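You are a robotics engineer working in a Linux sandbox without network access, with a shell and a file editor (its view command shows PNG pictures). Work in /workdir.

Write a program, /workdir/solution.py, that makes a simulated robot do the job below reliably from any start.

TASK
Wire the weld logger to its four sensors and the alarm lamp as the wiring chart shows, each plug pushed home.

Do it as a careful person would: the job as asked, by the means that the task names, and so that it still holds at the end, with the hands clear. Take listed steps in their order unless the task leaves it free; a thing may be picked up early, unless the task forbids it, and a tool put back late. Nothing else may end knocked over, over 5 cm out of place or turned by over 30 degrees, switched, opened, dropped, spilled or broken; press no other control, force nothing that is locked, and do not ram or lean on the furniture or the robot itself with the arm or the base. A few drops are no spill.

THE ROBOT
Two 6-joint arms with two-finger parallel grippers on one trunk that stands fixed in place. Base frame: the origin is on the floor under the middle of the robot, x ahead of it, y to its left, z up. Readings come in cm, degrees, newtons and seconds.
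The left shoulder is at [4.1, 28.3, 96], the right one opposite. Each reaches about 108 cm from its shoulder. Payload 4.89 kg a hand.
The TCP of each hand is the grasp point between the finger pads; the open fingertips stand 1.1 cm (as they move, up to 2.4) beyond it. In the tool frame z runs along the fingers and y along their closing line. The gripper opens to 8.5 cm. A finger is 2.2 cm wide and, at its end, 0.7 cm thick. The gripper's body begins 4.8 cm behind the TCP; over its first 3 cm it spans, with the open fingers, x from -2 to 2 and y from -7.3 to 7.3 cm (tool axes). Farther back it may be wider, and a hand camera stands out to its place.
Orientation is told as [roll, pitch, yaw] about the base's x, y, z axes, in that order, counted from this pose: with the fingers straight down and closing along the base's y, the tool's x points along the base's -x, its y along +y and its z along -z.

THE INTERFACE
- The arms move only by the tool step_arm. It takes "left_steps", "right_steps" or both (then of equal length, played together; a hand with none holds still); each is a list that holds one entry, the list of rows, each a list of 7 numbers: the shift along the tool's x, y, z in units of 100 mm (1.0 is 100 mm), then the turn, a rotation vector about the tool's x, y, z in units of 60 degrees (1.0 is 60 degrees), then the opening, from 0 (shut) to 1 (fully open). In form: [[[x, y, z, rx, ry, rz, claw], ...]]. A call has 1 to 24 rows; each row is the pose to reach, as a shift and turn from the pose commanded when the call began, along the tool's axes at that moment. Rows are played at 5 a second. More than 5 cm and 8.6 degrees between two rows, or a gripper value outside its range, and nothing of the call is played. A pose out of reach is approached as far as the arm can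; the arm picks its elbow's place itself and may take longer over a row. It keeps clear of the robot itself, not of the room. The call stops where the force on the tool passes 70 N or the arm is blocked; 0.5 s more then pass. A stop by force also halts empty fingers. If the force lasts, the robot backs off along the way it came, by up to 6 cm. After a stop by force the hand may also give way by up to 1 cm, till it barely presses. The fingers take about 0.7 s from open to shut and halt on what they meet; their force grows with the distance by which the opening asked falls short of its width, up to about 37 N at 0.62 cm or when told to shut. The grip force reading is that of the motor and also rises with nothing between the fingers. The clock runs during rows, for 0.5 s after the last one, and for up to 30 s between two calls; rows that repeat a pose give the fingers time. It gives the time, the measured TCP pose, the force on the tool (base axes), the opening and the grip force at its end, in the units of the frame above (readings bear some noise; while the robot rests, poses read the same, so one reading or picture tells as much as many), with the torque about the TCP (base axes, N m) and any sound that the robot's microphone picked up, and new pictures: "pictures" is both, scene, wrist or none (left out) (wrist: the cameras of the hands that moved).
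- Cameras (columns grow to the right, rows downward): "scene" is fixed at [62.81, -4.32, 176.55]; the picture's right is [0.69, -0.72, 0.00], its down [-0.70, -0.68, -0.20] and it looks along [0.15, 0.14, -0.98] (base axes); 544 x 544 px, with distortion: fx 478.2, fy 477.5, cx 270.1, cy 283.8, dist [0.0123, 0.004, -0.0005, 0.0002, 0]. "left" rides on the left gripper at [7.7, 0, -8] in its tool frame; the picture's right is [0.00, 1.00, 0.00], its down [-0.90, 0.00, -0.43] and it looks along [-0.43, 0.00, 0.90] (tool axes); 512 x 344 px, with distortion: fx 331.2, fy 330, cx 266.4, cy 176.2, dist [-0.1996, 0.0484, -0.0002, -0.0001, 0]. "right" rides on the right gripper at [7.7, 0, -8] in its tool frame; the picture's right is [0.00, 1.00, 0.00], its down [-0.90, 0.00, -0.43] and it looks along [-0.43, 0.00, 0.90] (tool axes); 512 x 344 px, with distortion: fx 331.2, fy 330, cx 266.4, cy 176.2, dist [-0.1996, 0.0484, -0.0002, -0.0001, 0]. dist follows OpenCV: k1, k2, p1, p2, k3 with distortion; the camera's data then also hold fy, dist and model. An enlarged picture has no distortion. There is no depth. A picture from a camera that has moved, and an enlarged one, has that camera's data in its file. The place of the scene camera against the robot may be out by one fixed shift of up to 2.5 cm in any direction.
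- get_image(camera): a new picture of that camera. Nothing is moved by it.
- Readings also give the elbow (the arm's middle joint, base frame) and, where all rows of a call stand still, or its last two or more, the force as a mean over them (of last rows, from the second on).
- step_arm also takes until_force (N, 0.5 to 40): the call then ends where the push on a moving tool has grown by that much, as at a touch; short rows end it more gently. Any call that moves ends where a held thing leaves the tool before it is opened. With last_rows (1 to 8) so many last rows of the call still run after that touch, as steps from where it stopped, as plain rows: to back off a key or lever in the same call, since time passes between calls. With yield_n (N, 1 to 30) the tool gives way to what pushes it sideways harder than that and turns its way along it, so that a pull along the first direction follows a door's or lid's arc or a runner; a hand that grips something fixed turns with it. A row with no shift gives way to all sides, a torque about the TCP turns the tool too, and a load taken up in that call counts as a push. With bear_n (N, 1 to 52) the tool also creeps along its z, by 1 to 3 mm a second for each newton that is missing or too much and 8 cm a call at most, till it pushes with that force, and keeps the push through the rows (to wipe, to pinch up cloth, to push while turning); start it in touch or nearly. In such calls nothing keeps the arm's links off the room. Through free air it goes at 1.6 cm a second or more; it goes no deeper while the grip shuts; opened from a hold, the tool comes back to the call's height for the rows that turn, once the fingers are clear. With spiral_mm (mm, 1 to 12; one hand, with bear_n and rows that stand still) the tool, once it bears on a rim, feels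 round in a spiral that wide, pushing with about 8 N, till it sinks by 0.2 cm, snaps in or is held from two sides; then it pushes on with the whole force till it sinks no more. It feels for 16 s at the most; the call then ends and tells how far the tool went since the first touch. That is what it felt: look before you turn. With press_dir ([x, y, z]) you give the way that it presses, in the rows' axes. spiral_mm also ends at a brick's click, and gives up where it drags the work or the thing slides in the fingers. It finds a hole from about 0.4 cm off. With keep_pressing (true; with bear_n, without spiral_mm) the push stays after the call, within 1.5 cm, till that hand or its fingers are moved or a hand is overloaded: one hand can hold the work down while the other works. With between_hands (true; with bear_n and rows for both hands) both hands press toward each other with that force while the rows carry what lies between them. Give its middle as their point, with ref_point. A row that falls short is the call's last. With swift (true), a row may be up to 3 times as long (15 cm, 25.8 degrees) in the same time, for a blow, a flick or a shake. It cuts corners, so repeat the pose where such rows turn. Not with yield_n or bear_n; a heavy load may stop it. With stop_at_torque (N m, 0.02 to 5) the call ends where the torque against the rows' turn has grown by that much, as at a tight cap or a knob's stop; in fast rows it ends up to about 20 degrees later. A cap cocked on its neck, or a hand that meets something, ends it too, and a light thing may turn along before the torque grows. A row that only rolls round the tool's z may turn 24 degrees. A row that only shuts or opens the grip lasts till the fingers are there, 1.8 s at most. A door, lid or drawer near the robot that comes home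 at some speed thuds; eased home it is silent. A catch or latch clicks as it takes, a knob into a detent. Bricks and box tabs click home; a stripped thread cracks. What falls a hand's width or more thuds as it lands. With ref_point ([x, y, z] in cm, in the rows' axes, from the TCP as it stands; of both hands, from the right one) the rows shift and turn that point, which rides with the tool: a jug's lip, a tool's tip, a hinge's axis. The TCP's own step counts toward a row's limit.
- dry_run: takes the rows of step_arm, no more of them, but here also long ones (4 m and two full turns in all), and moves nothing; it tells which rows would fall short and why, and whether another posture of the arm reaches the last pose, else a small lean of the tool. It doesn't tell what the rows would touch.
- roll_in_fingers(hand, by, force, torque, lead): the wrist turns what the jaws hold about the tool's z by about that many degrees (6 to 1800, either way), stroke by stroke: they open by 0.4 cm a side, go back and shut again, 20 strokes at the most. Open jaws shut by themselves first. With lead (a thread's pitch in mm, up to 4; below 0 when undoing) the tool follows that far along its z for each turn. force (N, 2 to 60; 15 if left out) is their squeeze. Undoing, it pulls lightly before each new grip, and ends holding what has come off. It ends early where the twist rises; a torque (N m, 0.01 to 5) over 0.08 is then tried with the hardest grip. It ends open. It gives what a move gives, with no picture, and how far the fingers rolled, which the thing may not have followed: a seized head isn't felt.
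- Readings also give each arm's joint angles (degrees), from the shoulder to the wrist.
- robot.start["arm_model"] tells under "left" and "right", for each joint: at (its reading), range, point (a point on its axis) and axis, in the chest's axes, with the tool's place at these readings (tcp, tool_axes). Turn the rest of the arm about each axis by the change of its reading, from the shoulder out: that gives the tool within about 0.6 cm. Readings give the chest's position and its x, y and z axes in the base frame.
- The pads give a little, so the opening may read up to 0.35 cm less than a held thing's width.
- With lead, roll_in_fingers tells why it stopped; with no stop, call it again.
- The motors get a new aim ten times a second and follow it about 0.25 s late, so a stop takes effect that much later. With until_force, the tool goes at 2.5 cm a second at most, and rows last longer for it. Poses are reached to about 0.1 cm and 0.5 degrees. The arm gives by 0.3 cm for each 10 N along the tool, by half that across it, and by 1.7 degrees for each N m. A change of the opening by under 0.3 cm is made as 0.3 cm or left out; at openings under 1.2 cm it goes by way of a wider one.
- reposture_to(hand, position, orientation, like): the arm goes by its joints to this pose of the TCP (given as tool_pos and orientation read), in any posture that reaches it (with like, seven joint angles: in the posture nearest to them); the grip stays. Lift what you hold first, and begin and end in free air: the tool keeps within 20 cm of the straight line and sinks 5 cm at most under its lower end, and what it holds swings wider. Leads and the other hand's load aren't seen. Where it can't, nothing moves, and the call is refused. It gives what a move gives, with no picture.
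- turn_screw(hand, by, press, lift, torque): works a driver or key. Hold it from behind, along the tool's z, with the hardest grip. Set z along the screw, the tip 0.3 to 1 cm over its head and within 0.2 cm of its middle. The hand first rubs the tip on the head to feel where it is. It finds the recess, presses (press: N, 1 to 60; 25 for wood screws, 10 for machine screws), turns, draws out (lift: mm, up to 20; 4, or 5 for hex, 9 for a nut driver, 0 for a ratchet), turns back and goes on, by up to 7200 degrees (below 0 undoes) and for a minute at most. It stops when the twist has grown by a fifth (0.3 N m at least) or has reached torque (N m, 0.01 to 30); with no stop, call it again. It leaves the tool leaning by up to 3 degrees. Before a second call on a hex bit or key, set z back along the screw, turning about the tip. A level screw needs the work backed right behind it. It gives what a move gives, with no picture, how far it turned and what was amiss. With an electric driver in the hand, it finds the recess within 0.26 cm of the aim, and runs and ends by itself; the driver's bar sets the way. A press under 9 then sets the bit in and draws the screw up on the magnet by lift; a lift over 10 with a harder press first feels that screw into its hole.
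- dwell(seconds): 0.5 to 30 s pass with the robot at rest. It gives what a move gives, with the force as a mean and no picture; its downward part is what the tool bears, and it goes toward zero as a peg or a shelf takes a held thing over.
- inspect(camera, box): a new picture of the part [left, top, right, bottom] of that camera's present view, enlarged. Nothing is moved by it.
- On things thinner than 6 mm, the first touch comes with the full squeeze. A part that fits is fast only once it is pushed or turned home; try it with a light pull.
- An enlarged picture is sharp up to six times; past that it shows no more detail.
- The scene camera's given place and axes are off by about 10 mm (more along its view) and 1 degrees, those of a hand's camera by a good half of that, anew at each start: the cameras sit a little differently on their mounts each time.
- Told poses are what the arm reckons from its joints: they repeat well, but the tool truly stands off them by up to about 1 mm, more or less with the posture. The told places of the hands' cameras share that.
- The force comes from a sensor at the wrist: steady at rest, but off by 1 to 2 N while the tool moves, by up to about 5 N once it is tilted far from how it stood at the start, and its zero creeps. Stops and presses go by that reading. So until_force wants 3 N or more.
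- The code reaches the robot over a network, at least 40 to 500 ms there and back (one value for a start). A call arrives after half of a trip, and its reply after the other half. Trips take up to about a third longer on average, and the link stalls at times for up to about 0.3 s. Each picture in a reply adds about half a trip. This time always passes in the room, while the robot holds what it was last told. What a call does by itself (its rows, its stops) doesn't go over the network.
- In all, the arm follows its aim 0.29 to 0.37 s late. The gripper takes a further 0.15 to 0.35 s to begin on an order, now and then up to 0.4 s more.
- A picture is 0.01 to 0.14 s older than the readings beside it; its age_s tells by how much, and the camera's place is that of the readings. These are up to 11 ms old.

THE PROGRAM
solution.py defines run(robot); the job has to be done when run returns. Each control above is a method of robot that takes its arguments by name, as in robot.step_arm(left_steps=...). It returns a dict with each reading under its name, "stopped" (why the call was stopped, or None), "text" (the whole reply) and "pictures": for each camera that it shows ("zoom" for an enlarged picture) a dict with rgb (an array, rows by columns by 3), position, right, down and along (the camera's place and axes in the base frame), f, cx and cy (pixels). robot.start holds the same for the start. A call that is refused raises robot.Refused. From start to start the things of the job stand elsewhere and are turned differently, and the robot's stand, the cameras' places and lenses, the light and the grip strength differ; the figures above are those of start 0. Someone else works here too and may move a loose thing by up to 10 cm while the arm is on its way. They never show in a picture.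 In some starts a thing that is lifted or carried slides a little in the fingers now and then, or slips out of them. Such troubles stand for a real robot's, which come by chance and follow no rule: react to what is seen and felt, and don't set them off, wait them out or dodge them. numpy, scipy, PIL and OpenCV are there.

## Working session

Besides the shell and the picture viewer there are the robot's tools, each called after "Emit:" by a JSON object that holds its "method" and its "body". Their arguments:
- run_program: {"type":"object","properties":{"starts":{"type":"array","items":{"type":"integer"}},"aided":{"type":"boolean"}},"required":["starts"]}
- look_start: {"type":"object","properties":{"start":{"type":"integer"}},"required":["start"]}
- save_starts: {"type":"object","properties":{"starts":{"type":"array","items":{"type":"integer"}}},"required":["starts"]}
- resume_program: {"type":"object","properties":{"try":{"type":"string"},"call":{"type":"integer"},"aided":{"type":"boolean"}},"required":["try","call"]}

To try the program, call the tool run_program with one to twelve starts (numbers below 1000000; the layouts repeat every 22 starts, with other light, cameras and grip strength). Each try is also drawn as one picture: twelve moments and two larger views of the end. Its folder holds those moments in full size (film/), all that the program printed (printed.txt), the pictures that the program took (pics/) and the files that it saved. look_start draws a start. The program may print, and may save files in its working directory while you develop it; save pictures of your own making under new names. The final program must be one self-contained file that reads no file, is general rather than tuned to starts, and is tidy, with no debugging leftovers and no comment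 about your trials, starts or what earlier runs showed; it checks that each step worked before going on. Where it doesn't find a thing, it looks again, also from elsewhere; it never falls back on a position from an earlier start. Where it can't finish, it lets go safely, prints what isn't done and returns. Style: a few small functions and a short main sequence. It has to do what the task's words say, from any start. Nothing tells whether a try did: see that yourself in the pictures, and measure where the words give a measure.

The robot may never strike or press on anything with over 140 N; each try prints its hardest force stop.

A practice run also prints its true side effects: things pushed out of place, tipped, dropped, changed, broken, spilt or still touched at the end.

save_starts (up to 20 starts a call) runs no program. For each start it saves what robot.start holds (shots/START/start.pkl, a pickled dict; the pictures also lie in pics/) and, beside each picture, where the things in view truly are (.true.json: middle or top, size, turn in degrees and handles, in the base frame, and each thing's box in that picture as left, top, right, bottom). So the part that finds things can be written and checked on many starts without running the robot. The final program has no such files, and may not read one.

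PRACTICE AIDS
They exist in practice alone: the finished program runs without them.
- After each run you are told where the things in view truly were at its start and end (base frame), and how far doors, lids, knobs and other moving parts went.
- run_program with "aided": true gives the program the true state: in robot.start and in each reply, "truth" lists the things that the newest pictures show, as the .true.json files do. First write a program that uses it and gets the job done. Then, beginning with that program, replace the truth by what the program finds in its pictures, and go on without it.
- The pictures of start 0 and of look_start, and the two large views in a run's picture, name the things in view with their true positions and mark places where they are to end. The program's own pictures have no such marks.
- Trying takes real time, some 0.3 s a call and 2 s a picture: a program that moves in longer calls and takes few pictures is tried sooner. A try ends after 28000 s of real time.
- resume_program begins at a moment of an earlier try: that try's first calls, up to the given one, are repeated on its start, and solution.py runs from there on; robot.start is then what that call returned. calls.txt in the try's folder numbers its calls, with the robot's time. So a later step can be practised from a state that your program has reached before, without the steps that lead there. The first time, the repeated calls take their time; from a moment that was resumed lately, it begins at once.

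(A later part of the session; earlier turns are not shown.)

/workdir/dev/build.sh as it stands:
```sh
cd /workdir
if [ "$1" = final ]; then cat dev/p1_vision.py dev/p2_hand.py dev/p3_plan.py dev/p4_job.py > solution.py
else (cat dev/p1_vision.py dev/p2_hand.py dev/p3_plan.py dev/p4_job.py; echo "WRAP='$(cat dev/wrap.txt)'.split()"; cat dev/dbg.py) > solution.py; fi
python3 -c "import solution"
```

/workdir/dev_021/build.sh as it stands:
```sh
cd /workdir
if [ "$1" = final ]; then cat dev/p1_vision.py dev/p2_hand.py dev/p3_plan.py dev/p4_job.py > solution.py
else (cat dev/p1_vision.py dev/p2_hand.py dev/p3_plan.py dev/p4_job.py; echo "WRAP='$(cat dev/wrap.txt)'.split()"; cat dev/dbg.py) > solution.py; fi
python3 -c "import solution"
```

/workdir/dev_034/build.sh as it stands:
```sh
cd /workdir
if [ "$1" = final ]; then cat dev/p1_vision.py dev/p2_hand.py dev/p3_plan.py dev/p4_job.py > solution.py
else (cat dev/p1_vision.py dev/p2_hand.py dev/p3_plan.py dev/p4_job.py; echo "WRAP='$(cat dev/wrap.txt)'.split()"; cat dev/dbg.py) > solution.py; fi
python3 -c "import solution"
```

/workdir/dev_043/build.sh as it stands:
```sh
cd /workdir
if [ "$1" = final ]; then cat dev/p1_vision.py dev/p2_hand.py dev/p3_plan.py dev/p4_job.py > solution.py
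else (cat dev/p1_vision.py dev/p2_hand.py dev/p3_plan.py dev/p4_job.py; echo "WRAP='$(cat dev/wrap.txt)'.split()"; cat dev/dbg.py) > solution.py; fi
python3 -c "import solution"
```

```bash
cd /workdir; grep -v -e "outline tip" -e "press_again" -e "step_arm stop" -e "free_spot" -e "lay_down: None" runs/045_start310/log.txt | cut -c1-170 | head -150
```

```text
[23 t36] find_row: True cpu38
[85.86 -4.38  0.04] [array([-0.  ,  0.35, -0.85, -0.01,  0.5 ,  0.49]), array([-0.17,  0.1 , -1.06,  0.81,  0.69,  0.21])]
[26 t69] survey: g(75.2,7.9,74.8,-61,0.55)  g(78.4,10.2,74.8,-59,0.48)  r(64.1,13.1,74.8,-73,0.63)  r(61.0,12.2,74.8,-84,0.62)  b(76.9,-0.9,74.8,-82,0.60)  b(73.0,-1.3,74
[26 t69] choose: Hold(side l red [61.  12.2] sc0.62 ang[-84.   4.   7.] w2.2 s0.2 z76.67 -> CURRENT c1.2) cpu4
[28 t78] look_at_plug: Hold(side l red [61.  12.3] sc0.75 ang[-84.   4.   7.] w2.2 s0.2 z76.67 -> CURRENT c1.2)
[32 t88] take: Hold(side l red [61.  12.3] sc0.75 ang[-84.   4.   7.] w2.2 s0.1 z76.65 -> CURRENT c1.2)
[33 t105] carry: True
[36 t112] plug_in: True
[41 t119] survey: g(73.7,6.6,74.8,-63,0.57)  g(78.2,9.2,74.8,-55,0.42)  r(63.2,12.6,74.8,-90,0.58)  b(75.0,-1.2,74.8,-77,0.44)  b(76.8,-1.7,74.8,-80,0.44)  w(79.8,-21.7,7
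[41 t119] choose: Hold(end r white [ 82.9 -19.2] sc0.72 ang[38. 18. -7.] w6.4 s0.9 z76.53 -> None c4.0) cpu5
[43 t130] look_at_plug: Hold(end r white [ 82.9 -19.1] sc0.84 ang[38. 18. -7.] w6.4 s0.9 z76.53 -> None c4.0)
[47 t142] take: Hold(end r white [ 82.9 -19.1] sc0.84 ang[38. 18. -7.] w6.4 s0.8 z76.82 -> None c4.0)
[48 t148] carry: True
[54 t158] survey: g(73.6,6.6,74.8,-64,0.59)  g(78.3,9.1,74.8,-56,0.43)  r(63.2,12.6,74.8,-90,0.58)  b(76.8,-1.8,74.8,-80,0.45)  b(75.0,-1.2,74.8,-77,0.44)  w(75.5,-17.2,7
[54 t158] choose: Hold(lead7 l green [78.3  9.1] sc0.43 ang[-60.   0.   0.] w2.0 s-9.8 z76.32 -> None c4.4) cpu5
[56 t167] look_at_lead: Hold(lead8 l green [78.3  9.1] sc0.43 ang[-60.   0.   0.] w2.0 s-10.3 z76.32 -> None c4.2)
[60 t177] take: Hold(lead8 l green [78.3  9.1] sc0.43 ang[-60.   0.   0.] w2.0 s-10.3 z76.43 -> None c4.2)
[61 t184] carry: True
[70 t198] survey: g(72.1,8.3,74.8,-69,0.57)  r(63.3,12.7,74.8,-88,0.64)  b(76.3,1.1,74.8,-70,0.56)  b(74.7,-0.0,74.8,-67,0.51)  w(75.5,-17.2,74.8,129,0.73)  w(79.2,-20.2,
[70 t198] choose: Hold(lead7 l green [72.1  8.3] sc0.57 ang[-61.   0.   0.] w2.0 s-9.8 z76.32 -> None c4.3) cpu4
[72 t206] look_at_lead: Hold(lead7 l green [72.1  8.3] sc0.57 ang[-62.   0.   0.] w2.0 s-9.3 z76.32 -> None c4.0)
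[76 t216] take: Hold(lead7 l green [72.1  8.3] sc0.57 ang[-62.   0.   0.] w2.0 s-9.3 z76.44 -> None c4.0)
[77 t226] carry: True
[83 t236] survey: g(79.7,20.9,74.8,-86,0.55)  g(80.8,23.4,74.8,-75,0.31)  r(63.9,14.8,74.8,-99,0.61)  b(73.2,5.7,74.8,-90,0.67)  b(79.4,9.8,74.8,-100,0.67)  w(75.5,-17.1,
[83 t236] choose: Hold(end l green [79.7 20.9] sc0.55 ang[ 4. 18.  7.] w6.4 s0.9 z76.66 -> None c4.0) cpu4
[85 t244] look_at_plug: Hold(end l green [79.6 20.8] sc0.71 ang[ 3. 18.  7.] w6.4 s0.9 z76.66 -> None c3.6)
[89 t256] take: Hold(end l green [79.6 20.8] sc0.71 ang[ 3. 18.  7.] w6.4 s1.0 z76.87 -> None c3.6)
[90 t261] carry: True
[96 t271] survey: g(79.4,17.6,74.8,-64,0.58)  g(80.1,21.8,74.8,-66,0.53)  r(63.8,14.7,74.8,-91,0.62)  b(73.2,5.7,74.8,-90,0.66)  b(79.7,9.6,74.8,-98,0.66)  w(75.5,-17.1,7
[96 t271] choose: Hold(lead5 l green [79.4 17.6] sc0.58 ang[-61.   0.   0.] w2.0 s-7.8 z76.32 -> None c4.0) cpu4
[98 t279] look_at_lead: Hold(lead6 l green [79.4 17.6] sc0.58 ang[-61.   0.   0.] w2.0 s-8.3 z76.32 -> None c3.8)
[102 t289] take: Hold(lead6 l green [79.4 17.6] sc0.58 ang[-61.   0.   0.] w2.0 s-8.2 z76.40 -> None c3.8)
[103 t295] carry: True
[109 t305] survey: g(77.6,21.4,74.8,-58,0.38)  g(75.8,21.4,74.8,-56,0.37)  r(63.9,16.2,74.8,-90,0.63)  b(72.7,8.3,74.8,-77,0.67)  b(80.4,9.8,74.8,-81,0.66)  w(75.5,-17.2,
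[109 t305] choose: Hold(end l green [75.8 21.4] sc0.37 ang[34.  8.  7.] w6.4 s0.9 z76.75 -> None c4.8) cpu3
[111 t313] look_at_plug: Hold(end l green [75.8 21.2] sc0.56 ang[33.  8.  7.] w6.4 s0.9 z76.75 -> None c4.5)
[115 t324] take: Hold(end l green [75.8 21.2] sc0.56 ang[33.  8.  7.] w6.4 s1.0 z77.00 -> None c4.5)
[116 t329] carry: True
[122 t339] survey: g(73.6,17.4,74.8,-63,0.61)  g(77.0,20.5,74.8,-55,0.56)  r(63.7,16.2,74.8,-92,0.60)  b(72.7,8.2,74.8,-76,0.67)  b(80.5,9.8,74.8,-80,0.65)  w(75.5,-17.1,
[122 t339] choose: Hold(end l blue [80.5  9.8] sc0.65 ang[10.  8.  7.] w6.4 s0.9 z76.75 -> None c3.2)
[124 t346] look_at_plug: Hold(side l blue [80.5  9.7] sc0.83 ang[-80.  12.   0.] w2.7 s-1.8 z76.55 -> VOLTAGE c0.9)
[128 t359] take: Hold(side l blue [80.5  9.7] sc0.83 ang[-80.  12.   0.] w2.7 s-1.8 z76.59 -> VOLTAGE c0.9)
[129 t369] carry: True
[132 t376] plug_in: True
[137 t384] survey: g(73.5,17.4,74.8,-63,0.63)  g(77.0,20.4,74.8,-56,0.56)  r(63.8,16.1,74.8,-90,0.63)  b(72.5,12.1,74.8,-83,0.69)  w(75.5,-17.1,74.8,129,0.74)  w(79.2,-20
[137 t384] choose: Hold(end l green [73.5 17.4] sc0.63 ang[27.  8.  7.] w6.4 s0.9 z76.75 -> None c3.8)
[139 t391] look_at_plug: Hold(side l green [73.5 17.3] sc0.80 ang[-63.  12.   0.] w2.7 s-0.1 z76.55 -> GAS FLOW c3.2)
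[143 t403] take: Hold(side l green [73.5 17.3] sc0.80 ang[-63.  12.   0.] w2.7 s-0.1 z76.99 -> None c3.2)
[144 t409] carry: True
[150 t419] survey: g(68.0,16.3,74.8,-81,0.65)  g(76.9,20.3,74.8,-53,0.58)  r(63.7,16.0,74.8,-87,0.62)  b(73.3,12.6,74.8,-74,0.68)  w(75.5,-17.2,74.8,129,0.71)  w(79.2,-20
[150 t419] choose: Hold(side l green [68.  16.3] sc0.65 ang[-81.  12.   0.] w3.1 s-0.7 z76.51 -> GAS FLOW c0.0)
[152 t426] look_at_plug: Hold(side l green [68.1 16.3] sc0.76 ang[-81.  12.   0.] w3.1 s-0.7 z76.51 -> GAS FLOW c0.0)
[156 t436] take: Hold(side l green [68.1 16.3] sc0.76 ang[-81.  12.   0.] w3.1 s-0.8 z76.59 -> GAS FLOW c0.0)
[157 t446] carry: True
[160 t453] plug_in: True
[168 t463] survey: g(83.4,14.0,74.8,-54,0.36)  r(63.0,8.7,74.8,-93,0.62)  b(76.1,9.2,74.8,-69,0.70)  w(75.5,-17.2,74.8,129,0.72)  w(79.1,-20.1,74.8,126,0.55)  y(61.2,-10.
[168 t463] choose: Hold(side r yellow [ 61.2 -10.3] sc0.51 ang[91. 12.  0.] w3.1 s-0.7 z76.51 -> E c0.0)
[171 t473] look_at_plug: Hold(side r yellow [ 61.2 -10.5] sc0.66 ang[91. 12.  0.] w3.1 s-0.7 z76.51 -> WIRE SPEED c0.0)
[175 t484] take: Hold(side r yellow [ 61.2 -10.5] sc0.66 ang[91. 12.  0.] w3.1 s-0.7 z76.65 -> WIRE SPEED c0.0)
[176 t498] carry: True
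[179 t504] plug_in: True
[187 t515] survey: g(83.4,14.0,74.8,-55,0.35)  r(63.0,8.7,74.8,-93,0.65)  b(76.1,9.2,74.8,-68,0.71)  w(75.5,-17.2,74.8,128,0.74)  w(78.2,-19.4,74.8,-40,0.46)  y(74.6,-11.
[187 t515] choose: Hold(lead3 l green [83.4 14. ] sc0.35 ang[-51.   0.   0.] w2.0 s-5.7 z76.32 -> None c3.6)
[189 t520] look_at_lead: Hold(lead4 l green [83.4 14. ] sc0.35 ang[-53.   0.   0.] w2.0 s-6.7 z76.32 -> None c8.5)
[195 t526] survey: g(83.4,14.0,74.8,-54,0.36)  r(63.0,8.7,74.8,-93,0.63)  b(76.1,9.2,74.8,-68,0.72)  w(75.5,-17.2,74.8,129,0.72)  w(78.3,-19.5,74.8,-40,0.47)  y(74.6,-11.
[195 t526] choose: Hold(side r white [ 75.5 -17.2] sc0.72 ang[129.  12.   0.] w3.1 s-0.7 z76.51 -> ALARM c0.1)
[197 t534] look_at_plug: Hold(side r white [ 75.5 -17.3] sc0.79 ang[130.  12.   0.] w3.1 s-0.7 z76.51 -> ALARM c0.0)
[201 t544] take: Hold(side r white [ 75.5 -17.3] sc0.79 ang[130.  12.   0.] w3.1 s-0.7 z76.66 -> ALARM c0.0)
[203 t556] carry: True
[206 t563] plug_in: True
[214 t574] survey: g(83.4,14.0,74.8,-55,0.35)  r(63.0,8.7,74.8,-93,0.64)  b(76.1,9.2,74.8,-69,0.69)  w(77.2,-20.1,74.8,108,0.71)  y(73.7,-13.4,74.8,78,0.46) 
[214 t574] choose: Hold(side r white [ 77.2 -20.1] sc0.71 ang[108.  12.   0.] w3.1 s-0.1 z76.51 -> C c0.3)
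[216 t580] look_at_plug: Hold(side r white [ 77.2 -20.3] sc0.76 ang[109.  12.   0.] w3.1 s-0.1 z76.51 -> C c0.2)
[220 t590] take: Hold(side r white [ 77.2 -20.3] sc0.76 ang[109.  12.   0.] w3.1 s-0.1 z76.64 -> C c0.2)
[221 t602] carry: True
[233 t626] plug_in: True
[242 t639] survey: g(83.4,14.0,74.8,-55,0.35)  r(63.0,8.7,74.8,-93,0.63)  b(76.1,9.2,74.8,-68,0.71)  y(74.5,-12.3,74.8,82,0.45) 
[242 t639] choose: Hold(side l red [63.   8.7] sc0.63 ang[-93.  12.   0.] w3.1 s-0.7 z76.51 -> B c0.0)
[244 t644] look_at_plug: Hold(side l red [63.   8.8] sc0.75 ang[-93.  12.   0.] w3.1 s-0.7 z76.51 -> B c0.0)
[248 t655] take: Hold(side l red [63.   8.8] sc0.75 ang[-93.  12.   0.] w3.1 s-0.7 z76.59 -> B c0.0)
[249 t668] carry: True
[252 t675] plug_in: True
[261 t687] survey: g(83.5,13.2,74.8,-35,0.40)  b(83.5,6.2,74.8,-38,0.64)  y(74.5,-12.3,74.8,83,0.47) 
[261 t687] choose: Hold(side r blue [83.5  6.2] sc0.64 ang[-38.   4.  13.] w2.2 s-1.5 z76.81 -> D c3.8)
[264 t695] look_at_plug: Hold(side r blue [83.4  6.2] sc0.76 ang[-38.   4.  13.] w2.2 s-1.5 z76.81 -> D c2.4)
[268 t706] take: Hold(side r blue [83.4  6.2] sc0.76 ang[-38.   4.  13.] w2.2 s-1.5 z76.82 -> D c2.4)
[269 t718] carry: True
[272 t725] plug_in: True
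[280 t735] survey: g(83.3,13.1,74.8,-29,0.38)  y(74.5,-12.3,74.8,82,0.47) 
[280 t735] choose: Hold(lead8 l green [83.3 13.1] sc0.38 ang[-2.  0.  0.] w2.0 s-10.4 z76.32 -> None c6.4)
[282 t739] look_at_lead: Hold(lead8 l green [83.3 13.1] sc0.38 ang[-2.  0.  0.] w2.0 s-9.9 z76.32 -> None c6.1)
[286 t749] take: Hold(lead8 l green [83.3 13.1] sc0.38 ang[-2.  0.  0.] w2.0 s-10.0 z76.42 -> None c6.1)
[287 t761] carry: True
[296 t774] survey: y(74.5,-12.3,74.8,83,0.48) 
[296 t774] choose: Hold(side r yellow [ 74.5 -12.3] sc0.48 ang[83. 12.  0.] w3.1 s-0.7 z76.51 -> E c0.0)
[299 t782] look_at_plug: Hold(side r yellow [ 74.5 -12.5] sc0.70 ang[84. 12.  0.] w3.1 s-0.7 z76.51 -> E c0.0)
[303 t792] take: Hold(side r yellow [ 74.5 -12.5] sc0.70 ang[84. 12.  0.] w3.1 s-0.6 z76.65 -> E c0.0)
[304 t801] carry: True
[307 t807] plug_in: True
[315 t817] survey: 
[315 t817] choose: Hold(lead5 l green [77.  24.1] sc0.00 ang[-13.   0.   0.] w2.0 s-7.9 z76.32 -> None c9.4)
[324 t825] survey: g(76.8,23.1,74.8,4,0.35) 
[324 t825] choose: Hold(end l green [76.8 23.1] sc0.35 ang[-86.  18.  -7.] w6.4 s0.9 z76.53 -> None c6.9)
[326 t830] look_at_plug: Hold(end l green [76.4 23.2] sc0.50 ang[-87.  18.  -7.] w6.4 s0.9 z76.53 -> None c5.8)
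[332 t847] take: None
   width [6.48, 3.52, 6.44, 6.44] z [76.51, 76.8, 76.65, 89.95]
[338 t854] survey: g(76.6,22.4,74.8,-15,0.31) 
[338 t854] choose: Hold(end l green [76.6 22.4] sc0.31 ang[75.  8.  7.] w6.4 s0.9 z76.69 -> None c7.8)
[340 t858] look_at_plug: Hold(end l green [76.6 22.3] sc0.55 ang[77.  8.  7.] w6.4 s0.9 z76.69 -> None c7.1)
[344 t870] take: Hold(end l green [76.6 22.3] sc0.55 ang[77.  8.  7.] w6.4 s1.0 z76.96 -> None c7.1)
[345 t871] carry: False
[354 t883] survey: 
[354 t883] choose: Hold(lead4 l green [76.6 23.9] sc0.00 ang[-4.  0.  0.] w2.0 s-6.9 z76.32 -> None c8.1)
[366 t894] survey: g(76.5,23.0,74.8,-4,0.37) 
[366 t894] choose: Hold(lead12 l green [76.5 23. ] sc0.37 ang[82.  0.  0.] w2.0 s-12.1 z76.32 -> None c7.2)
[368 t899] look_at_lead: Hold(lead12 l green [76.5 23. ] sc0.37 ang[84.  0.  0.] w2.0 s-12.0 z76.32 -> None c6.9)
[372 t909] take: Hold(lead12 l green [76.5 23. ] sc0.37 ang[84.  0.  0.] w2.0 s-12.0 z76.42 -> None c6.9)
[373 t920] carry: True
[379 t930] survey: g(67.1,42.7,74.8,18,0.45) 
[379 t930] choose: Hold(side l green [67.1 42.7] sc0.45 ang[18. 12.  0.] w3.1 s-0.7 z76.51 -> A c0.0)
[381 t934] look_at_plug: Hold(side l green [67.  42.6] sc0.74 ang[15. 12.  0.] w3.1 s-0.7 z76.51 -> A c0.0)
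[385 t944] take: Hold(side l green [67.  42.6] sc0.74 ang[15. 12.  0.] w3.1 s-0.7 z76.60 -> A c0.0)
[386 t966] carry: True
[389 t973] plug_in: True
[406 t994] look_at_seats:  CURRENT  VOLTAGE  GAS FLOW  A  B  C  D  E  WIRE SPEED  ALARM
['CURRENT', 'VOLTAGE', 'GAS FLOW', 'WIRE SPEED', 'ALARM', 'C', 'B', 'D', 'E', 'A']
[411 t1008] take: Hold(side l red [83.9 32.1] sc1.00 ang[ 0. 12.  0.] w2.7 s-0.9 z79.34 -> None c0.0)
[419 t1026] take: Hold(side l blue [83.9 22.6] sc1.00 ang[ 0. 12.  0.] w2.7 s-1.0 z79.32 -> None c0.0)
[427 t1044] take: Hold(side l green [84.  13.1] sc1.00 ang[ 0. 12.  0.] w2.7 s-0.9 z79.39 -> None c0.0)
[435 t1062] take: Hold(side l green [84.   3.6] sc1.00 ang[ 0. 12.  0.] w2.7 s-0.9 z79.26 -> None c0.0)
[444 t1086] take: Hold(side r red [84.  -0.4] sc1.00 ang[ 0. 12.  0.] w2.7 s-1.0 z79.37 -> None c0.0)
[452 t1104] take: Hold(side r white [84.  -4.4] sc1.00 ang[ 0. 12.  0.] w2.7 s-0.9 z79.42 -> None c0.0)
[460 t1122] take: Hold(side r blue [84.  -8.4] sc1.00 ang[ 0. 12.  0.] w2.7 s-0.9 z79.26 -> None c0.0)
[468 t1140] take: Hold(side r yellow [ 84.  -12.4] sc1.00 ang[ 0. 12.  0.] w2.7 s-0.9 z79.33 -> None c0.0)
[476 t1157] take: Hold(side r yellow [ 84.  -21.9] sc1.00 ang[ 0. 12.  0.] w2.7 s-0.8 z79.37 -> None c0.0)
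[484 t1176] take: Hold(side r white [ 84.  -31.4] sc1.00 ang[ 0. 12.  0.] w2.7 s-0.9 z79.37 -> None c0.0)
[502 t1200] look_at_seats:  WIRE SPEED
['CURRENT', 'VOLTAGE', 'GAS FLOW', 'WIRE SPEED', 'ALARM', 'C', 'B', 'D', 'E', 'A']
[507 t1212] take: Hold(side r yellow [ 84.  -21.9] sc1.00 ang[ 0. 12.  0.] w2.7 s-0.9 z79.30 -> None c0.0)
[525 t1236] look_at_seats: 
['CURRENT', 'VOLTAGE', 'GAS FLOW', 'WIRE SPEED', 'ALARM', 'C', 'B', 'D', 'E', 'A']
```

```bash
cd /workdir; sh dev/build.sh final; md5sum solution.py; wc -l solution.py; python3 -m pyflakes solution.py 2>&1 | head; grep -n -e "open(" -e pickle -e "print(" -e truth solution.py; awk 'length>115' solution.py | wc -l; mkdir -p dev_045; cp -r dev/* dev_045/; cp solution.py dev_045/solution_final.py
```

```text
6612a17c159e1ea0db3ce95fa6ec6baf  solution.py
1227 solution.py
python3.13: No module named pyflakes
1227:            print("Not done: no plug is seen to be home in", name)
0
```

Emit:
{"method": "run_program", "body": {"starts": [321,322,323,324,325,326,327,328,329,330,331]}}

```text
start 321: the program ran to its end; ended at 1392 s after 643 calls; force stops 0; side effects: none; picture: runs/046_start321/film.png
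truly, at the start (base frame, cm): red lead middle [63.3, 18.9, 74.4]; red plug middle [70.1, 4.2, 74.7], turned -163.0 degrees; red plug middle [73.5, 6.3, 74.7], turned -155.0 degrees; blue lead middle [65.0, 30.1, 74.3]; blue plug middle [64.5, 13.5, 74.7], turned 25.0 degrees; blue plug middle [68.5, 13.9, 74.7], turned 156.0 degrees; green lead middle [83.3, 33.2, 74.3]; green plug middle [78.5, 18.3, 74.7], turned -17.0 degrees; green plug middle [82.0, 16.4, 74.7], turned -18.0 degrees; yellow lead middle [73.6, -7.8, 74.3]; yellow plug middle [78.8, 7.2, 74.7], turned -7.0 degrees; yellow plug middle [82.7, 6.3, 74.7], turned 9.0 degrees; white lead middle [78.6, -23.6, 74.3]; white plug middle [76.7, -7.1, 74.7], turned 151.0 degrees; white plug middle [80.7, -7.1, 74.7], turned 20.0 degrees
truly, at the end (base frame, cm): red lead middle [73.6, 21.4, 75.5]; red plug middle [84.2, 37.0, 77.6], turned -116.0 degrees; red plug middle [84.2, 4.5, 77.6], turned 96.0 degrees; blue lead middle [70.8, 12.6, 75.3]; blue plug middle [84.2, 27.5, 77.4], turned 124.0 degrees; blue plug middle [84.2, -3.5, 77.6], turned -97.0 degrees; green lead middle [75.0, 21.7, 76.1]; green plug middle [84.2, 18.0, 77.6], turned -111.0 degrees; green plug middle [84.2, 8.5, 77.5], turned 97.0 degrees; yellow lead middle [68.7, -13.3, 75.5]; yellow plug middle [84.2, -17.0, 77.6], turned -72.0 degrees; yellow plug middle [84.2, -7.5, 77.6], turned -86.0 degrees; white lead middle [73.5, -14.0, 75.7]; white plug middle [84.2, -26.5, 77.6], turned -76.0 degrees; white plug middle [84.2, 0.5, 77.6], turned 86.0 degrees

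start 322: the program ran to its end; ended at 862 s after 339 calls; force stops 0; side effects: none; picture: runs/046_start322/film.png
truly, at the start (base frame, cm): red lead middle [63.4, 20.2, 74.3]; red plug middle [61.2, 3.9, 74.7], turned 133.0 degrees; red plug middle [67.6, 3.9, 74.7], turned -168.0 degrees; blue lead middle [65.3, 10.3, 74.4]; blue plug middle [65.8, -6.3, 74.7], turned -170.0 degrees; blue plug middle [69.8, -5.6, 74.7], turned -175.0 degrees; green lead middle [79.1, 26.9, 74.3]; green plug middle [77.4, 10.4, 74.7], turned 40.0 degrees; green plug middle [81.4, 10.5, 74.7], turned 16.0 degrees; yellow lead middle [61.6, -31.0, 74.3]; yellow plug middle [65.2, -14.8, 74.7], turned -18.0 degrees; yellow plug middle [68.9, -16.1, 74.7], turned -18.0 degrees; white lead middle [79.5, -42.7, 74.3]; white plug middle [79.6, -26.1, 74.7], turned 28.0 degrees; white plug middle [83.6, -26.6, 74.7], turned 9.0 degrees
truly, at the end (base frame, cm): red lead middle [73.4, 11.0, 76.3]; red plug middle [84.2, 27.0, 77.6], turned -98.0 degrees; red plug middle [84.2, -5.5, 77.6], turned 95.0 degrees; blue lead middle [70.1, 0.9, 75.3]; blue plug middle [84.2, -13.5, 77.6], turned -109.0 degrees; blue plug middle [84.2, 17.5, 77.5], turned -94.0 degrees; green lead middle [70.0, 4.5, 77.4]; green plug middle [84.2, -1.5, 77.6], turned -95.0 degrees; green plug middle [84.2, 8.0, 77.6], turned 91.0 degrees; yellow lead middle [74.0, -14.5, 76.0]; yellow plug middle [84.2, -17.5, 77.6], turned -82.0 degrees; yellow plug middle [84.2, -27.0, 77.6], turned 70.0 degrees; white lead middle [71.0, -23.0, 75.4]; white plug middle [84.2, -36.5, 77.5], turned 50.0 degrees; white plug middle [84.2, -9.5, 77.6], turned -74.0 degrees

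start 323: the program ran to its end; ended at 886 s after 330 calls; force stops 0; side effects: none; picture: runs/046_start323/film.png
truly, at the start (base frame, cm): red lead middle [78.6, 5.4, 74.4]; red plug middle [74.4, -10.4, 74.7], turned 32.0 degrees; red plug middle [78.3, -10.7, 74.7], turned 152.0 degrees; blue lead middle [67.1, 13.1, 74.3]; blue plug middle [67.2, -3.5, 74.7], turned 20.0 degrees; blue plug middle [71.2, -3.0, 74.7], turned 44.0 degrees; green lead middle [81.4, 12.5, 74.4]; green plug middle [79.9, -2.6, 74.7], turned 35.0 degrees; green plug middle [83.6, -4.0, 74.7], turned -9.0 degrees; yellow lead middle [70.2, -32.5, 74.3]; yellow plug middle [63.3, -17.4, 74.7], turned 28.0 degrees; yellow plug middle [67.1, -16.2, 74.7], turned 82.0 degrees; white lead middle [78.8, -37.7, 74.3]; white plug middle [74.1, -21.7, 74.7], turned 44.0 degrees; white plug middle [78.0, -21.1, 74.7], turned 25.0 degrees
truly, at the end (base frame, cm): red lead middle [74.2, 6.9, 76.0]; red plug middle [84.2, -10.5, 77.6], turned 121.0 degrees; red plug middle [84.2, 22.0, 77.6], turned -116.0 degrees; blue lead middle [70.1, -2.1, 75.6]; blue plug middle [84.2, -18.4, 77.6], turned -159.0 degrees; blue plug middle [84.2, 12.5, 77.6], turned -134.0 degrees; green lead middle [71.0, 2.5, 75.3]; green plug middle [84.2, -6.5, 77.6], turned -92.0 degrees; green plug middle [84.2, 3.0, 77.6], turned 126.0 degrees; yellow lead middle [70.3, -32.0, 75.4]; yellow plug middle [84.2, -32.0, 77.6], turned -13.0 degrees; yellow plug middle [84.2, -22.5, 77.6], turned 3.0 degrees; white lead middle [76.5, -32.2, 75.4]; white plug middle [84.2, -14.5, 77.6], turned -87.0 degrees; white plug middle [84.2, -41.5, 77.6], turned 70.0 degrees

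start 324: the program ran to its end; ended at 1024 s after 355 calls; force stops 0; side effects: none; picture: runs/046_start324/film.png
truly, at the start (base frame, cm): red lead middle [67.5, 12.2, 74.4]; red plug middle [72.1, -4.4, 74.7], turned 26.0 degrees; red plug middle [75.3, -1.7, 74.7], turned 19.0 degrees; blue lead middle [63.6, 18.8, 74.3]; blue plug middle [66.5, 2.6, 74.7], turned 134.0 degrees; blue plug middle [70.3, 3.5, 74.7], turned -162.0 degrees; green lead middle [81.9, 20.3, 74.3]; green plug middle [78.4, 4.7, 74.7], turned -7.0 degrees; green plug middle [82.2, 3.5, 74.7], turned -10.0 degrees; yellow lead middle [55.3, -26.4, 69.4]; yellow plug middle [61.9, -12.9, 74.8], turned -33.0 degrees; yellow plug middle [64.7, -16.0, 74.8], turned -40.0 degrees; white lead middle [81.2, -27.2, 74.3]; white plug middle [76.8, -11.1, 74.7], turned 43.0 degrees; white plug middle [80.8, -10.6, 74.7], turned 24.0 degrees
truly, at the end (base frame, cm): red lead middle [70.3, 11.3, 75.6]; red plug middle [84.2, -5.4, 77.6], turned -92.0 degrees; red plug middle [84.2, 27.0, 77.6], turned -95.0 degrees; blue lead middle [75.7, 1.5, 77.0]; blue plug middle [84.2, 17.5, 77.6], turned -98.0 degrees; blue plug middle [84.2, -13.5, 77.6], turned 91.0 degrees; green lead middle [69.2, 6.4, 75.2]; green plug middle [84.2, 8.0, 77.5], turned -128.0 degrees; green plug middle [84.2, -1.5, 77.6], turned -93.0 degrees; yellow lead middle [68.8, -23.7, 75.5]; yellow plug middle [84.2, -27.0, 77.6], turned -91.0 degrees; yellow plug middle [84.2, -17.5, 77.6], turned -85.0 degrees; white lead middle [78.4, -24.6, 75.8]; white plug middle [84.2, -9.5, 77.6], turned -91.0 degrees; white plug middle [84.2, -36.4, 77.6], turned 89.0 degrees

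start 325: the program ran to its end; ended at 751 s after 293 calls; force stops 0; side effects: none; picture: runs/046_start325/film.png
truly, at the start (base frame, cm): red lead middle [65.1, 39.2, 74.4]; red plug middle [61.3, 22.9, 74.8], turned 172.0 degrees; red plug middle [65.3, 22.7, 74.7], turned 175.0 degrees; blue lead middle [66.1, 27.8, 74.3]; blue plug middle [62.7, 11.4, 74.7], turned 36.0 degrees; blue plug middle [66.7, 11.4, 74.7], turned 107.0 degrees; green lead middle [73.9, 31.4, 74.3]; green plug middle [75.8, 14.9, 74.7], turned 156.0 degrees; green plug middle [79.6, 15.9, 74.7], turned 142.0 degrees; yellow lead middle [68.0, -25.5, 74.3]; yellow plug middle [65.4, -9.1, 74.7], turned 14.0 degrees; yellow plug middle [69.4, -8.9, 74.7], turned 66.0 degrees; white lead middle [72.5, -10.0, 74.3]; white plug middle [72.5, 6.8, 74.7], turned -2.0 degrees; white plug middle [76.1, 5.3, 74.7], turned -16.0 degrees
truly, at the end (base frame, cm): red lead middle [72.3, 25.8, 75.7]; red plug middle [84.2, 42.0, 77.6], turned -92.0 degrees; red plug middle [84.2, 9.5, 77.6], turned 88.0 degrees; blue lead middle [71.9, 17.0, 75.9]; blue plug middle [84.2, 32.5, 77.6], turned -92.0 degrees; blue plug middle [84.2, 1.5, 77.6], turned -131.0 degrees; green lead middle [68.1, 19.3, 75.1]; green plug middle [84.2, 13.6, 77.6], turned 88.0 degrees; green plug middle [84.2, 23.0, 77.6], turned -95.0 degrees; yellow lead middle [69.8, -11.4, 75.3]; yellow plug middle [84.2, -12.0, 77.6], turned -76.0 degrees; yellow plug middle [84.2, -2.5, 77.6], turned -73.0 degrees; white lead middle [69.5, -8.6, 75.5]; white plug middle [84.2, 5.5, 77.6], turned -49.0 degrees; white plug middle [84.2, -21.5, 77.6], turned -81.0 degrees

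start 326: the program ran to its end; ended at 834 s after 315 calls; force stops 0; side effects: none; picture: runs/046_start326/film.png
truly, at the start (base frame, cm): red lead middle [67.7, 14.9, 74.3]; red plug middle [68.6, -1.9, 74.7], turned 162.0 degrees; red plug middle [72.4, -0.6, 74.7], turned -167.0 degrees; blue lead middle [71.1, 23.1, 74.3]; blue plug middle [69.4, 6.6, 74.7], turned 16.0 degrees; blue plug middle [73.3, 6.7, 74.7], turned 43.0 degrees; green lead middle [80.5, 22.4, 74.3]; green plug middle [77.5, 6.1, 74.7], turned 36.0 degrees; green plug middle [81.4, 5.8, 74.7], turned 12.0 degrees; yellow lead middle [63.0, -29.9, 74.3]; yellow plug middle [62.9, -13.3, 74.7], turned 3.0 degrees; yellow plug middle [66.9, -13.8, 74.7], turned 58.0 degrees; white lead middle [80.7, -36.2, 74.3]; white plug middle [80.8, -19.6, 74.7], turned 28.0 degrees; white plug middle [84.7, -20.1, 74.7], turned 9.0 degrees
truly, at the end (base frame, cm): red lead middle [70.2, 16.3, 75.5]; red plug middle [84.2, -0.5, 77.6], turned -91.0 degrees; red plug middle [84.2, 32.0, 77.6], turned -95.0 degrees; blue lead middle [69.9, 6.9, 75.7]; blue plug middle [84.2, -8.5, 77.6], turned -104.0 degrees; blue plug middle [84.2, 22.5, 77.6], turned -87.0 degrees; green lead middle [68.1, 9.0, 75.2]; green plug middle [84.2, 3.5, 77.6], turned -96.0 degrees; green plug middle [84.2, 13.0, 77.6], turned 90.0 degrees; yellow lead middle [68.6, -16.8, 75.4]; yellow plug middle [84.2, -22.0, 77.6], turned 80.0 degrees; yellow plug middle [84.2, -12.5, 77.6], turned 71.0 degrees; white lead middle [70.9, -18.1, 76.2]; white plug middle [84.2, -4.5, 77.5], turned -104.0 degrees; white plug middle [84.2, -31.5, 77.6], turned -97.0 degrees

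start 327: the program ran to its end; ended at 1042 s after 357 calls; force stops 0; side effects: none; picture: runs/046_start327/film.png
truly, at the start (base frame, cm): red lead middle [80.8, 17.0, 74.3]; red plug middle [74.8, 1.5, 74.7], turned 96.0 degrees; red plug middle [78.7, 0.5, 74.7], turned 96.0 degrees; blue lead middle [68.8, 16.9, 74.3]; blue plug middle [66.6, 0.4, 74.7], turned 13.0 degrees; blue plug middle [70.6, 0.4, 74.7], turned 37.0 degrees; green lead middle [80.6, 32.6, 74.4]; green plug middle [79.9, 16.6, 74.7], turned 38.0 degrees; green plug middle [83.9, 16.0, 74.7], turned 8.0 degrees; yellow lead middle [58.2, -32.3, 73.0]; yellow plug middle [64.2, -17.1, 74.7], turned -33.0 degrees; yellow plug middle [67.7, -19.2, 74.7], turned -32.0 degrees; white lead middle [81.8, -36.7, 74.3]; white plug middle [79.5, -21.0, 74.7], turned 43.0 degrees; white plug middle [83.3, -19.9, 74.7], turned 24.0 degrees
truly, at the end (base frame, cm): red lead middle [78.1, 16.1, 76.1]; red plug middle [84.2, -0.5, 77.6], turned -48.0 degrees; red plug middle [84.2, 32.0, 77.6], turned 118.0 degrees; blue lead middle [70.1, 7.5, 75.5]; blue plug middle [84.2, -8.5, 77.6], turned 151.0 degrees; blue plug middle [84.2, 22.5, 77.6], turned -105.0 degrees; green lead middle [69.8, 11.3, 75.4]; green plug middle [84.2, 3.5, 77.6], turned -94.0 degrees; green plug middle [84.2, 13.0, 77.6], turned -92.0 degrees; yellow lead middle [68.7, -17.4, 75.5]; yellow plug middle [84.2, -12.5, 77.6], turned -90.0 degrees; yellow plug middle [84.2, -22.0, 77.6], turned -87.0 degrees; white lead middle [71.4, -18.6, 75.5]; white plug middle [84.2, -31.5, 77.6], turned 85.0 degrees; white plug middle [84.2, -4.5, 77.6], turned 86.0 degrees

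start 328: the program ran to its end; ended at 859 s after 329 calls; force stops 0; side effects: none; picture: runs/046_start328/film.png
truly, at the start (base frame, cm): red lead middle [60.9, 16.0, 74.2]; red plug middle [65.1, -0.1, 74.7], turned -160.0 degrees; red plug middle [68.8, 1.4, 74.7], turned -160.0 degrees; blue lead middle [69.4, 26.3, 74.3]; blue plug middle [68.0, 9.8, 74.7], turned 26.0 degrees; blue plug middle [72.0, 9.9, 74.7], turned 39.0 degrees; green lead middle [82.9, 26.4, 74.3]; green plug middle [80.8, 11.6, 74.7], turned -13.0 degrees; green plug middle [81.7, 9.9, 74.7], turned 110.0 degrees; yellow lead middle [68.3, -29.5, 74.3]; yellow plug middle [66.2, -13.1, 74.7], turned 10.0 degrees; yellow plug middle [70.2, -13.0, 74.7], turned 65.0 degrees; white lead middle [77.9, -24.4, 74.3]; white plug middle [76.8, -7.8, 74.7], turned 32.0 degrees; white plug middle [80.8, -8.0, 74.7], turned 13.0 degrees
truly, at the end (base frame, cm): red lead middle [71.9, 15.5, 75.7]; red plug middle [84.2, 32.0, 77.6], turned -92.0 degrees; red plug middle [84.2, -0.5, 77.6], turned 70.0 degrees; blue lead middle [69.8, 7.7, 75.6]; blue plug middle [84.2, -8.5, 77.6], turned -91.0 degrees; blue plug middle [84.2, 22.5, 77.6], turned -133.0 degrees; green lead middle [71.5, 14.2, 75.2]; green plug middle [84.2, 13.0, 77.6], turned 91.0 degrees; green plug middle [84.2, 3.5, 77.6], turned 96.0 degrees; yellow lead middle [69.8, -21.4, 75.3]; yellow plug middle [84.2, -22.0, 77.6], turned -95.0 degrees; yellow plug middle [84.2, -12.5, 77.6], turned 93.0 degrees; white lead middle [69.6, -17.6, 75.5]; white plug middle [84.2, -4.5, 77.6], turned -70.0 degrees; white plug middle [84.2, -31.5, 77.6], turned 91.0 degrees

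start 329: the program ran to its end; ended at 879 s after 336 calls; force stops 0; side effects: none; picture: runs/046_start329/film.png
truly, at the start (base frame, cm): red lead middle [60.4, 14.5, 74.0]; red plug middle [66.4, -1.0, 74.7], turned -152.0 degrees; red plug middle [69.9, 0.9, 74.7], turned -152.0 degrees; blue lead middle [75.3, 30.0, 74.3]; blue plug middle [69.1, 14.6, 74.7], turned -2.0 degrees; blue plug middle [73.0, 13.5, 74.7], turned 22.0 degrees; green lead middle [81.6, 15.6, 74.3]; green plug middle [77.3, 0.2, 74.7], turned 8.0 degrees; green plug middle [81.1, -1.0, 74.7], turned -13.0 degrees; yellow lead middle [67.5, -33.6, 74.3]; yellow plug middle [63.7, -17.5, 74.7], turned 16.0 degrees; yellow plug middle [67.7, -17.0, 74.7], turned 71.0 degrees; white lead middle [80.8, -36.2, 74.3]; white plug middle [79.9, -20.3, 74.7], turned 34.0 degrees; white plug middle [83.8, -19.6, 74.7], turned 17.0 degrees
truly, at the end (base frame, cm): red lead middle [74.8, 13.8, 76.2]; red plug middle [84.2, 32.0, 77.6], turned -90.0 degrees; red plug middle [84.2, -0.5, 77.6], turned -97.0 degrees; blue lead middle [71.6, 9.9, 75.6]; blue plug middle [84.2, -8.5, 77.6], turned -168.0 degrees; blue plug middle [84.2, 22.5, 77.6], turned -91.0 degrees; green lead middle [75.8, -1.4, 76.5]; green plug middle [84.2, 3.5, 77.6], turned 93.0 degrees; green plug middle [84.2, 13.0, 77.6], turned 91.0 degrees; yellow lead middle [69.2, -18.1, 75.4]; yellow plug middle [84.2, -12.5, 77.6], turned 95.0 degrees; yellow plug middle [84.2, -22.0, 77.6], turned -91.0 degrees; white lead middle [71.3, -18.0, 75.7]; white plug middle [84.2, -31.5, 77.6], turned 88.0 degrees; white plug middle [84.2, -4.5, 77.6], turned 88.0 degrees

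start 330: the program ran to its end; ended at 1048 s after 418 calls; force stops 0; side effects: none; picture: runs/046_start330/film.png
truly, at the start (base frame, cm): red lead middle [69.3, 17.2, 74.3]; red plug middle [68.7, 0.6, 74.7], turned 17.0 degrees; red plug middle [72.6, 1.0, 74.7], turned 18.0 degrees; blue lead middle [73.8, 30.1, 74.4]; blue plug middle [69.0, 14.4, 74.7], turned 164.0 degrees; blue plug middle [73.6, 13.2, 74.8], turned -151.0 degrees; green lead middle [76.8, 19.2, 74.4]; green plug middle [78.6, 2.6, 74.7], turned -172.0 degrees; green plug middle [82.4, 3.6, 74.7], turned -169.0 degrees; yellow lead middle [66.8, -25.2, 74.3]; yellow plug middle [66.3, -8.6, 74.7], turned 5.0 degrees; yellow plug middle [70.3, -9.0, 74.7], turned 59.0 degrees; white lead middle [81.6, -33.9, 74.3]; white plug middle [78.9, -17.5, 74.7], turned 37.0 degrees; white plug middle [82.9, -17.4, 74.7], turned 18.0 degrees
truly, at the end (base frame, cm): red lead middle [70.5, 17.2, 75.3]; red plug middle [84.2, -0.5, 77.6], turned -92.0 degrees; red plug middle [84.2, 32.0, 77.5], turned -156.0 degrees; blue lead middle [73.6, 6.2, 76.1]; blue plug middle [84.2, 22.5, 77.6], turned 97.0 degrees; blue plug middle [84.2, -8.5, 77.6], turned 91.0 degrees; green lead middle [72.7, 15.3, 75.5]; green plug middle [84.2, 13.0, 77.6], turned 90.0 degrees; green plug middle [84.2, 3.5, 77.6], turned -93.0 degrees; yellow lead middle [68.5, -18.4, 75.6]; yellow plug middle [84.2, -22.0, 77.6], turned -83.0 degrees; yellow plug middle [84.2, -12.5, 77.6], turned 88.0 degrees; white lead middle [71.0, -18.1, 75.6]; white plug middle [84.2, -31.5, 77.6], turned -91.0 degrees; white plug middle [84.2, -4.5, 77.6], turned -88.0 degrees

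start 331: the program ran to its end; ended at 983 s after 386 calls; force stops 0; side effects: none; picture: runs/046_start331/film.png
truly, at the start (base frame, cm): red lead middle [72.9, 20.2, 74.3]; red plug middle [68.5, 4.1, 74.7], turned 95.0 degrees; red plug middle [72.5, 3.6, 74.7], turned 117.0 degrees; blue lead middle [73.6, 33.7, 74.4]; blue plug middle [68.4, 17.9, 74.7], turned 125.0 degrees; blue plug middle [72.3, 17.1, 74.7], turned 164.0 degrees; green lead middle [82.9, 28.3, 74.3]; green plug middle [78.8, 13.2, 74.7], turned -12.0 degrees; green plug middle [82.4, 11.5, 74.7], turned -14.0 degrees; yellow lead middle [64.9, -23.1, 74.3]; yellow plug middle [65.7, -6.5, 74.7], turned 0.0 degrees; yellow plug middle [69.7, -7.2, 74.7], turned 55.0 degrees; white lead middle [74.7, -29.2, 74.3]; white plug middle [78.8, -13.2, 74.7], turned 14.0 degrees; white plug middle [82.5, -14.6, 74.7], turned -6.0 degrees
truly, at the end (base frame, cm): red lead middle [75.3, 21.2, 75.5]; red plug middle [84.2, 4.5, 77.6], turned 91.0 degrees; red plug middle [84.2, 37.0, 77.6], turned -93.0 degrees; blue lead middle [73.0, 13.6, 76.4]; blue plug middle [84.2, 27.5, 77.6], turned 139.0 degrees; blue plug middle [84.2, -3.5, 77.6], turned -104.0 degrees; green lead middle [73.3, 13.5, 75.7]; green plug middle [84.2, 18.0, 77.7], turned -81.0 degrees; green plug middle [84.2, 8.5, 77.6], turned 94.0 degrees; yellow lead middle [68.8, -14.4, 75.2]; yellow plug middle [84.2, -17.0, 77.6], turned -81.0 degrees; yellow plug middle [84.2, -7.5, 77.6], turned -87.0 degrees; white lead middle [70.8, -12.8, 75.6]; white plug middle [84.2, -26.5, 77.6], turned -81.0 degrees; white plug middle [84.2, 0.5, 77.5], turned -78.0 degrees
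```

View /workdir/runs/046_start321/film.png

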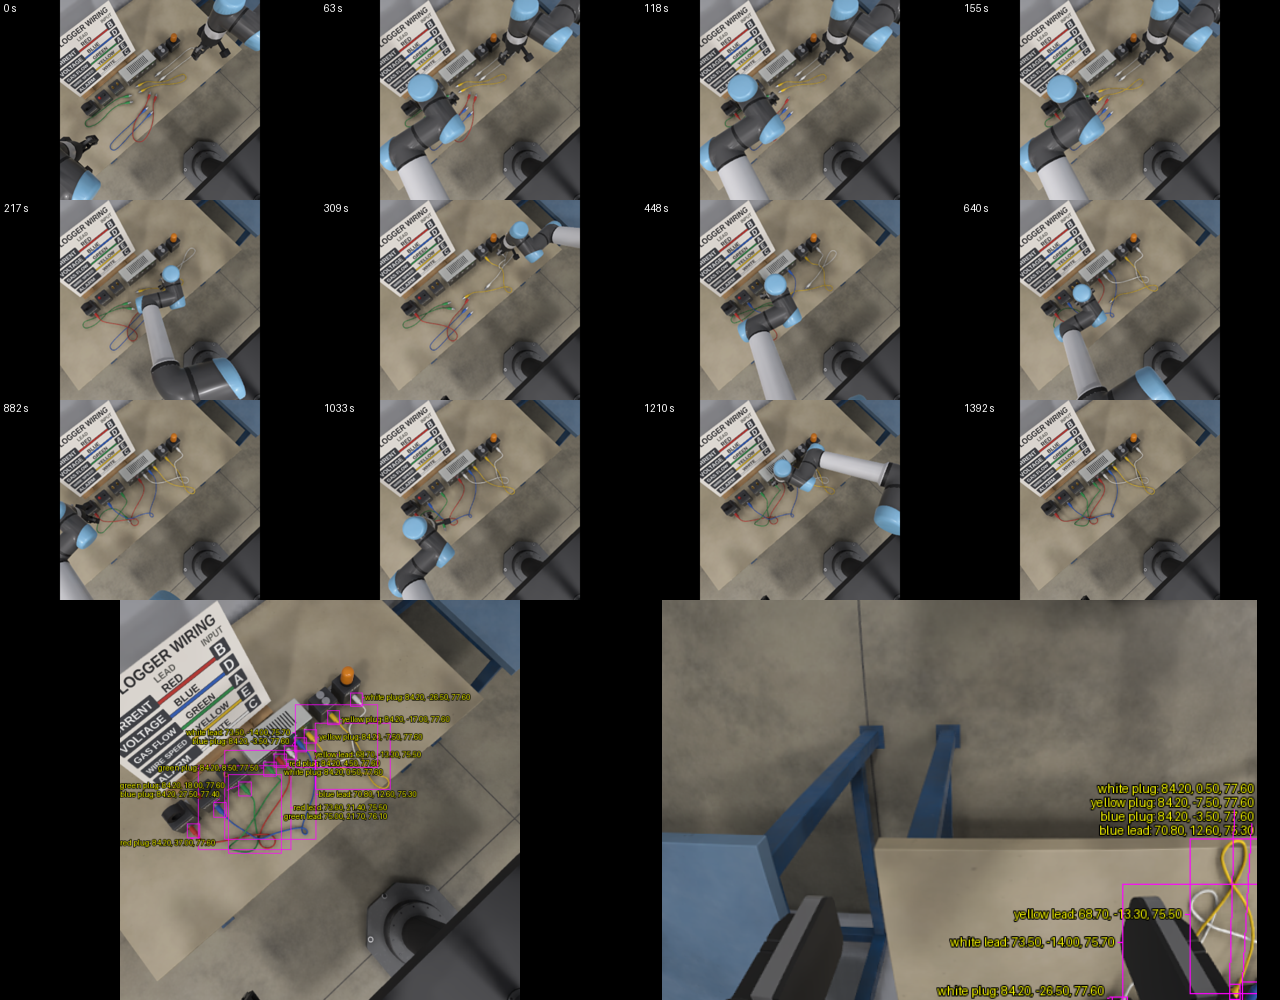

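```bash
cd /workdir/runs/046_start321; ls; cat printed.txt; ls pics | grep png | tail -50 | tr '\n' ' '; echo; tail -5 calls.txt | cut -c1-200; grep -c "" calls.txt; grep -n -i -e snap -e pop calls.txt | cut -c1-160 | tail -30
```

```text
calls.txt
film
film.png
pics
printed.txt
solution.py
493_left.png 494_right.png 496_left.png 506_left.png 507_right.png 510_left.png 520_left.png 521_right.png 523_left.png 531_zoom.png 537_zoom.png 538_zoom.png 540_zoom.png 541_zoom.png 544_zoom.png 545_zoom.png 546_zoom.png 547_zoom.png 549_zoom.png 550_zoom.png 636_zoom.png 637_zoom.png 639_zoom.png 640_zoom.png 643_zoom.png 644_zoom.png 645_zoom.png 646_zoom.png 648_zoom.png 649_zoom.png 659_zoom.png 660_zoom.png 662_zoom.png 663_zoom.png 667_zoom.png 668_zoom.png 669_zoom.png 670_zoom.png 672_zoom.png 673_zoom.png 683_zoom.png 684_zoom.png 686_zoom.png 687_zoom.png 690_zoom.png 691_zoom.png 692_zoom.png 693_zoom.png 695_zoom.png 696_zoom.png 
639 1385.9 s inspect
640 1388.3 s step_arm
641 1388.3 s inspect
642 1388.5 s inspect
643 1392.3 s step_arm
643
```

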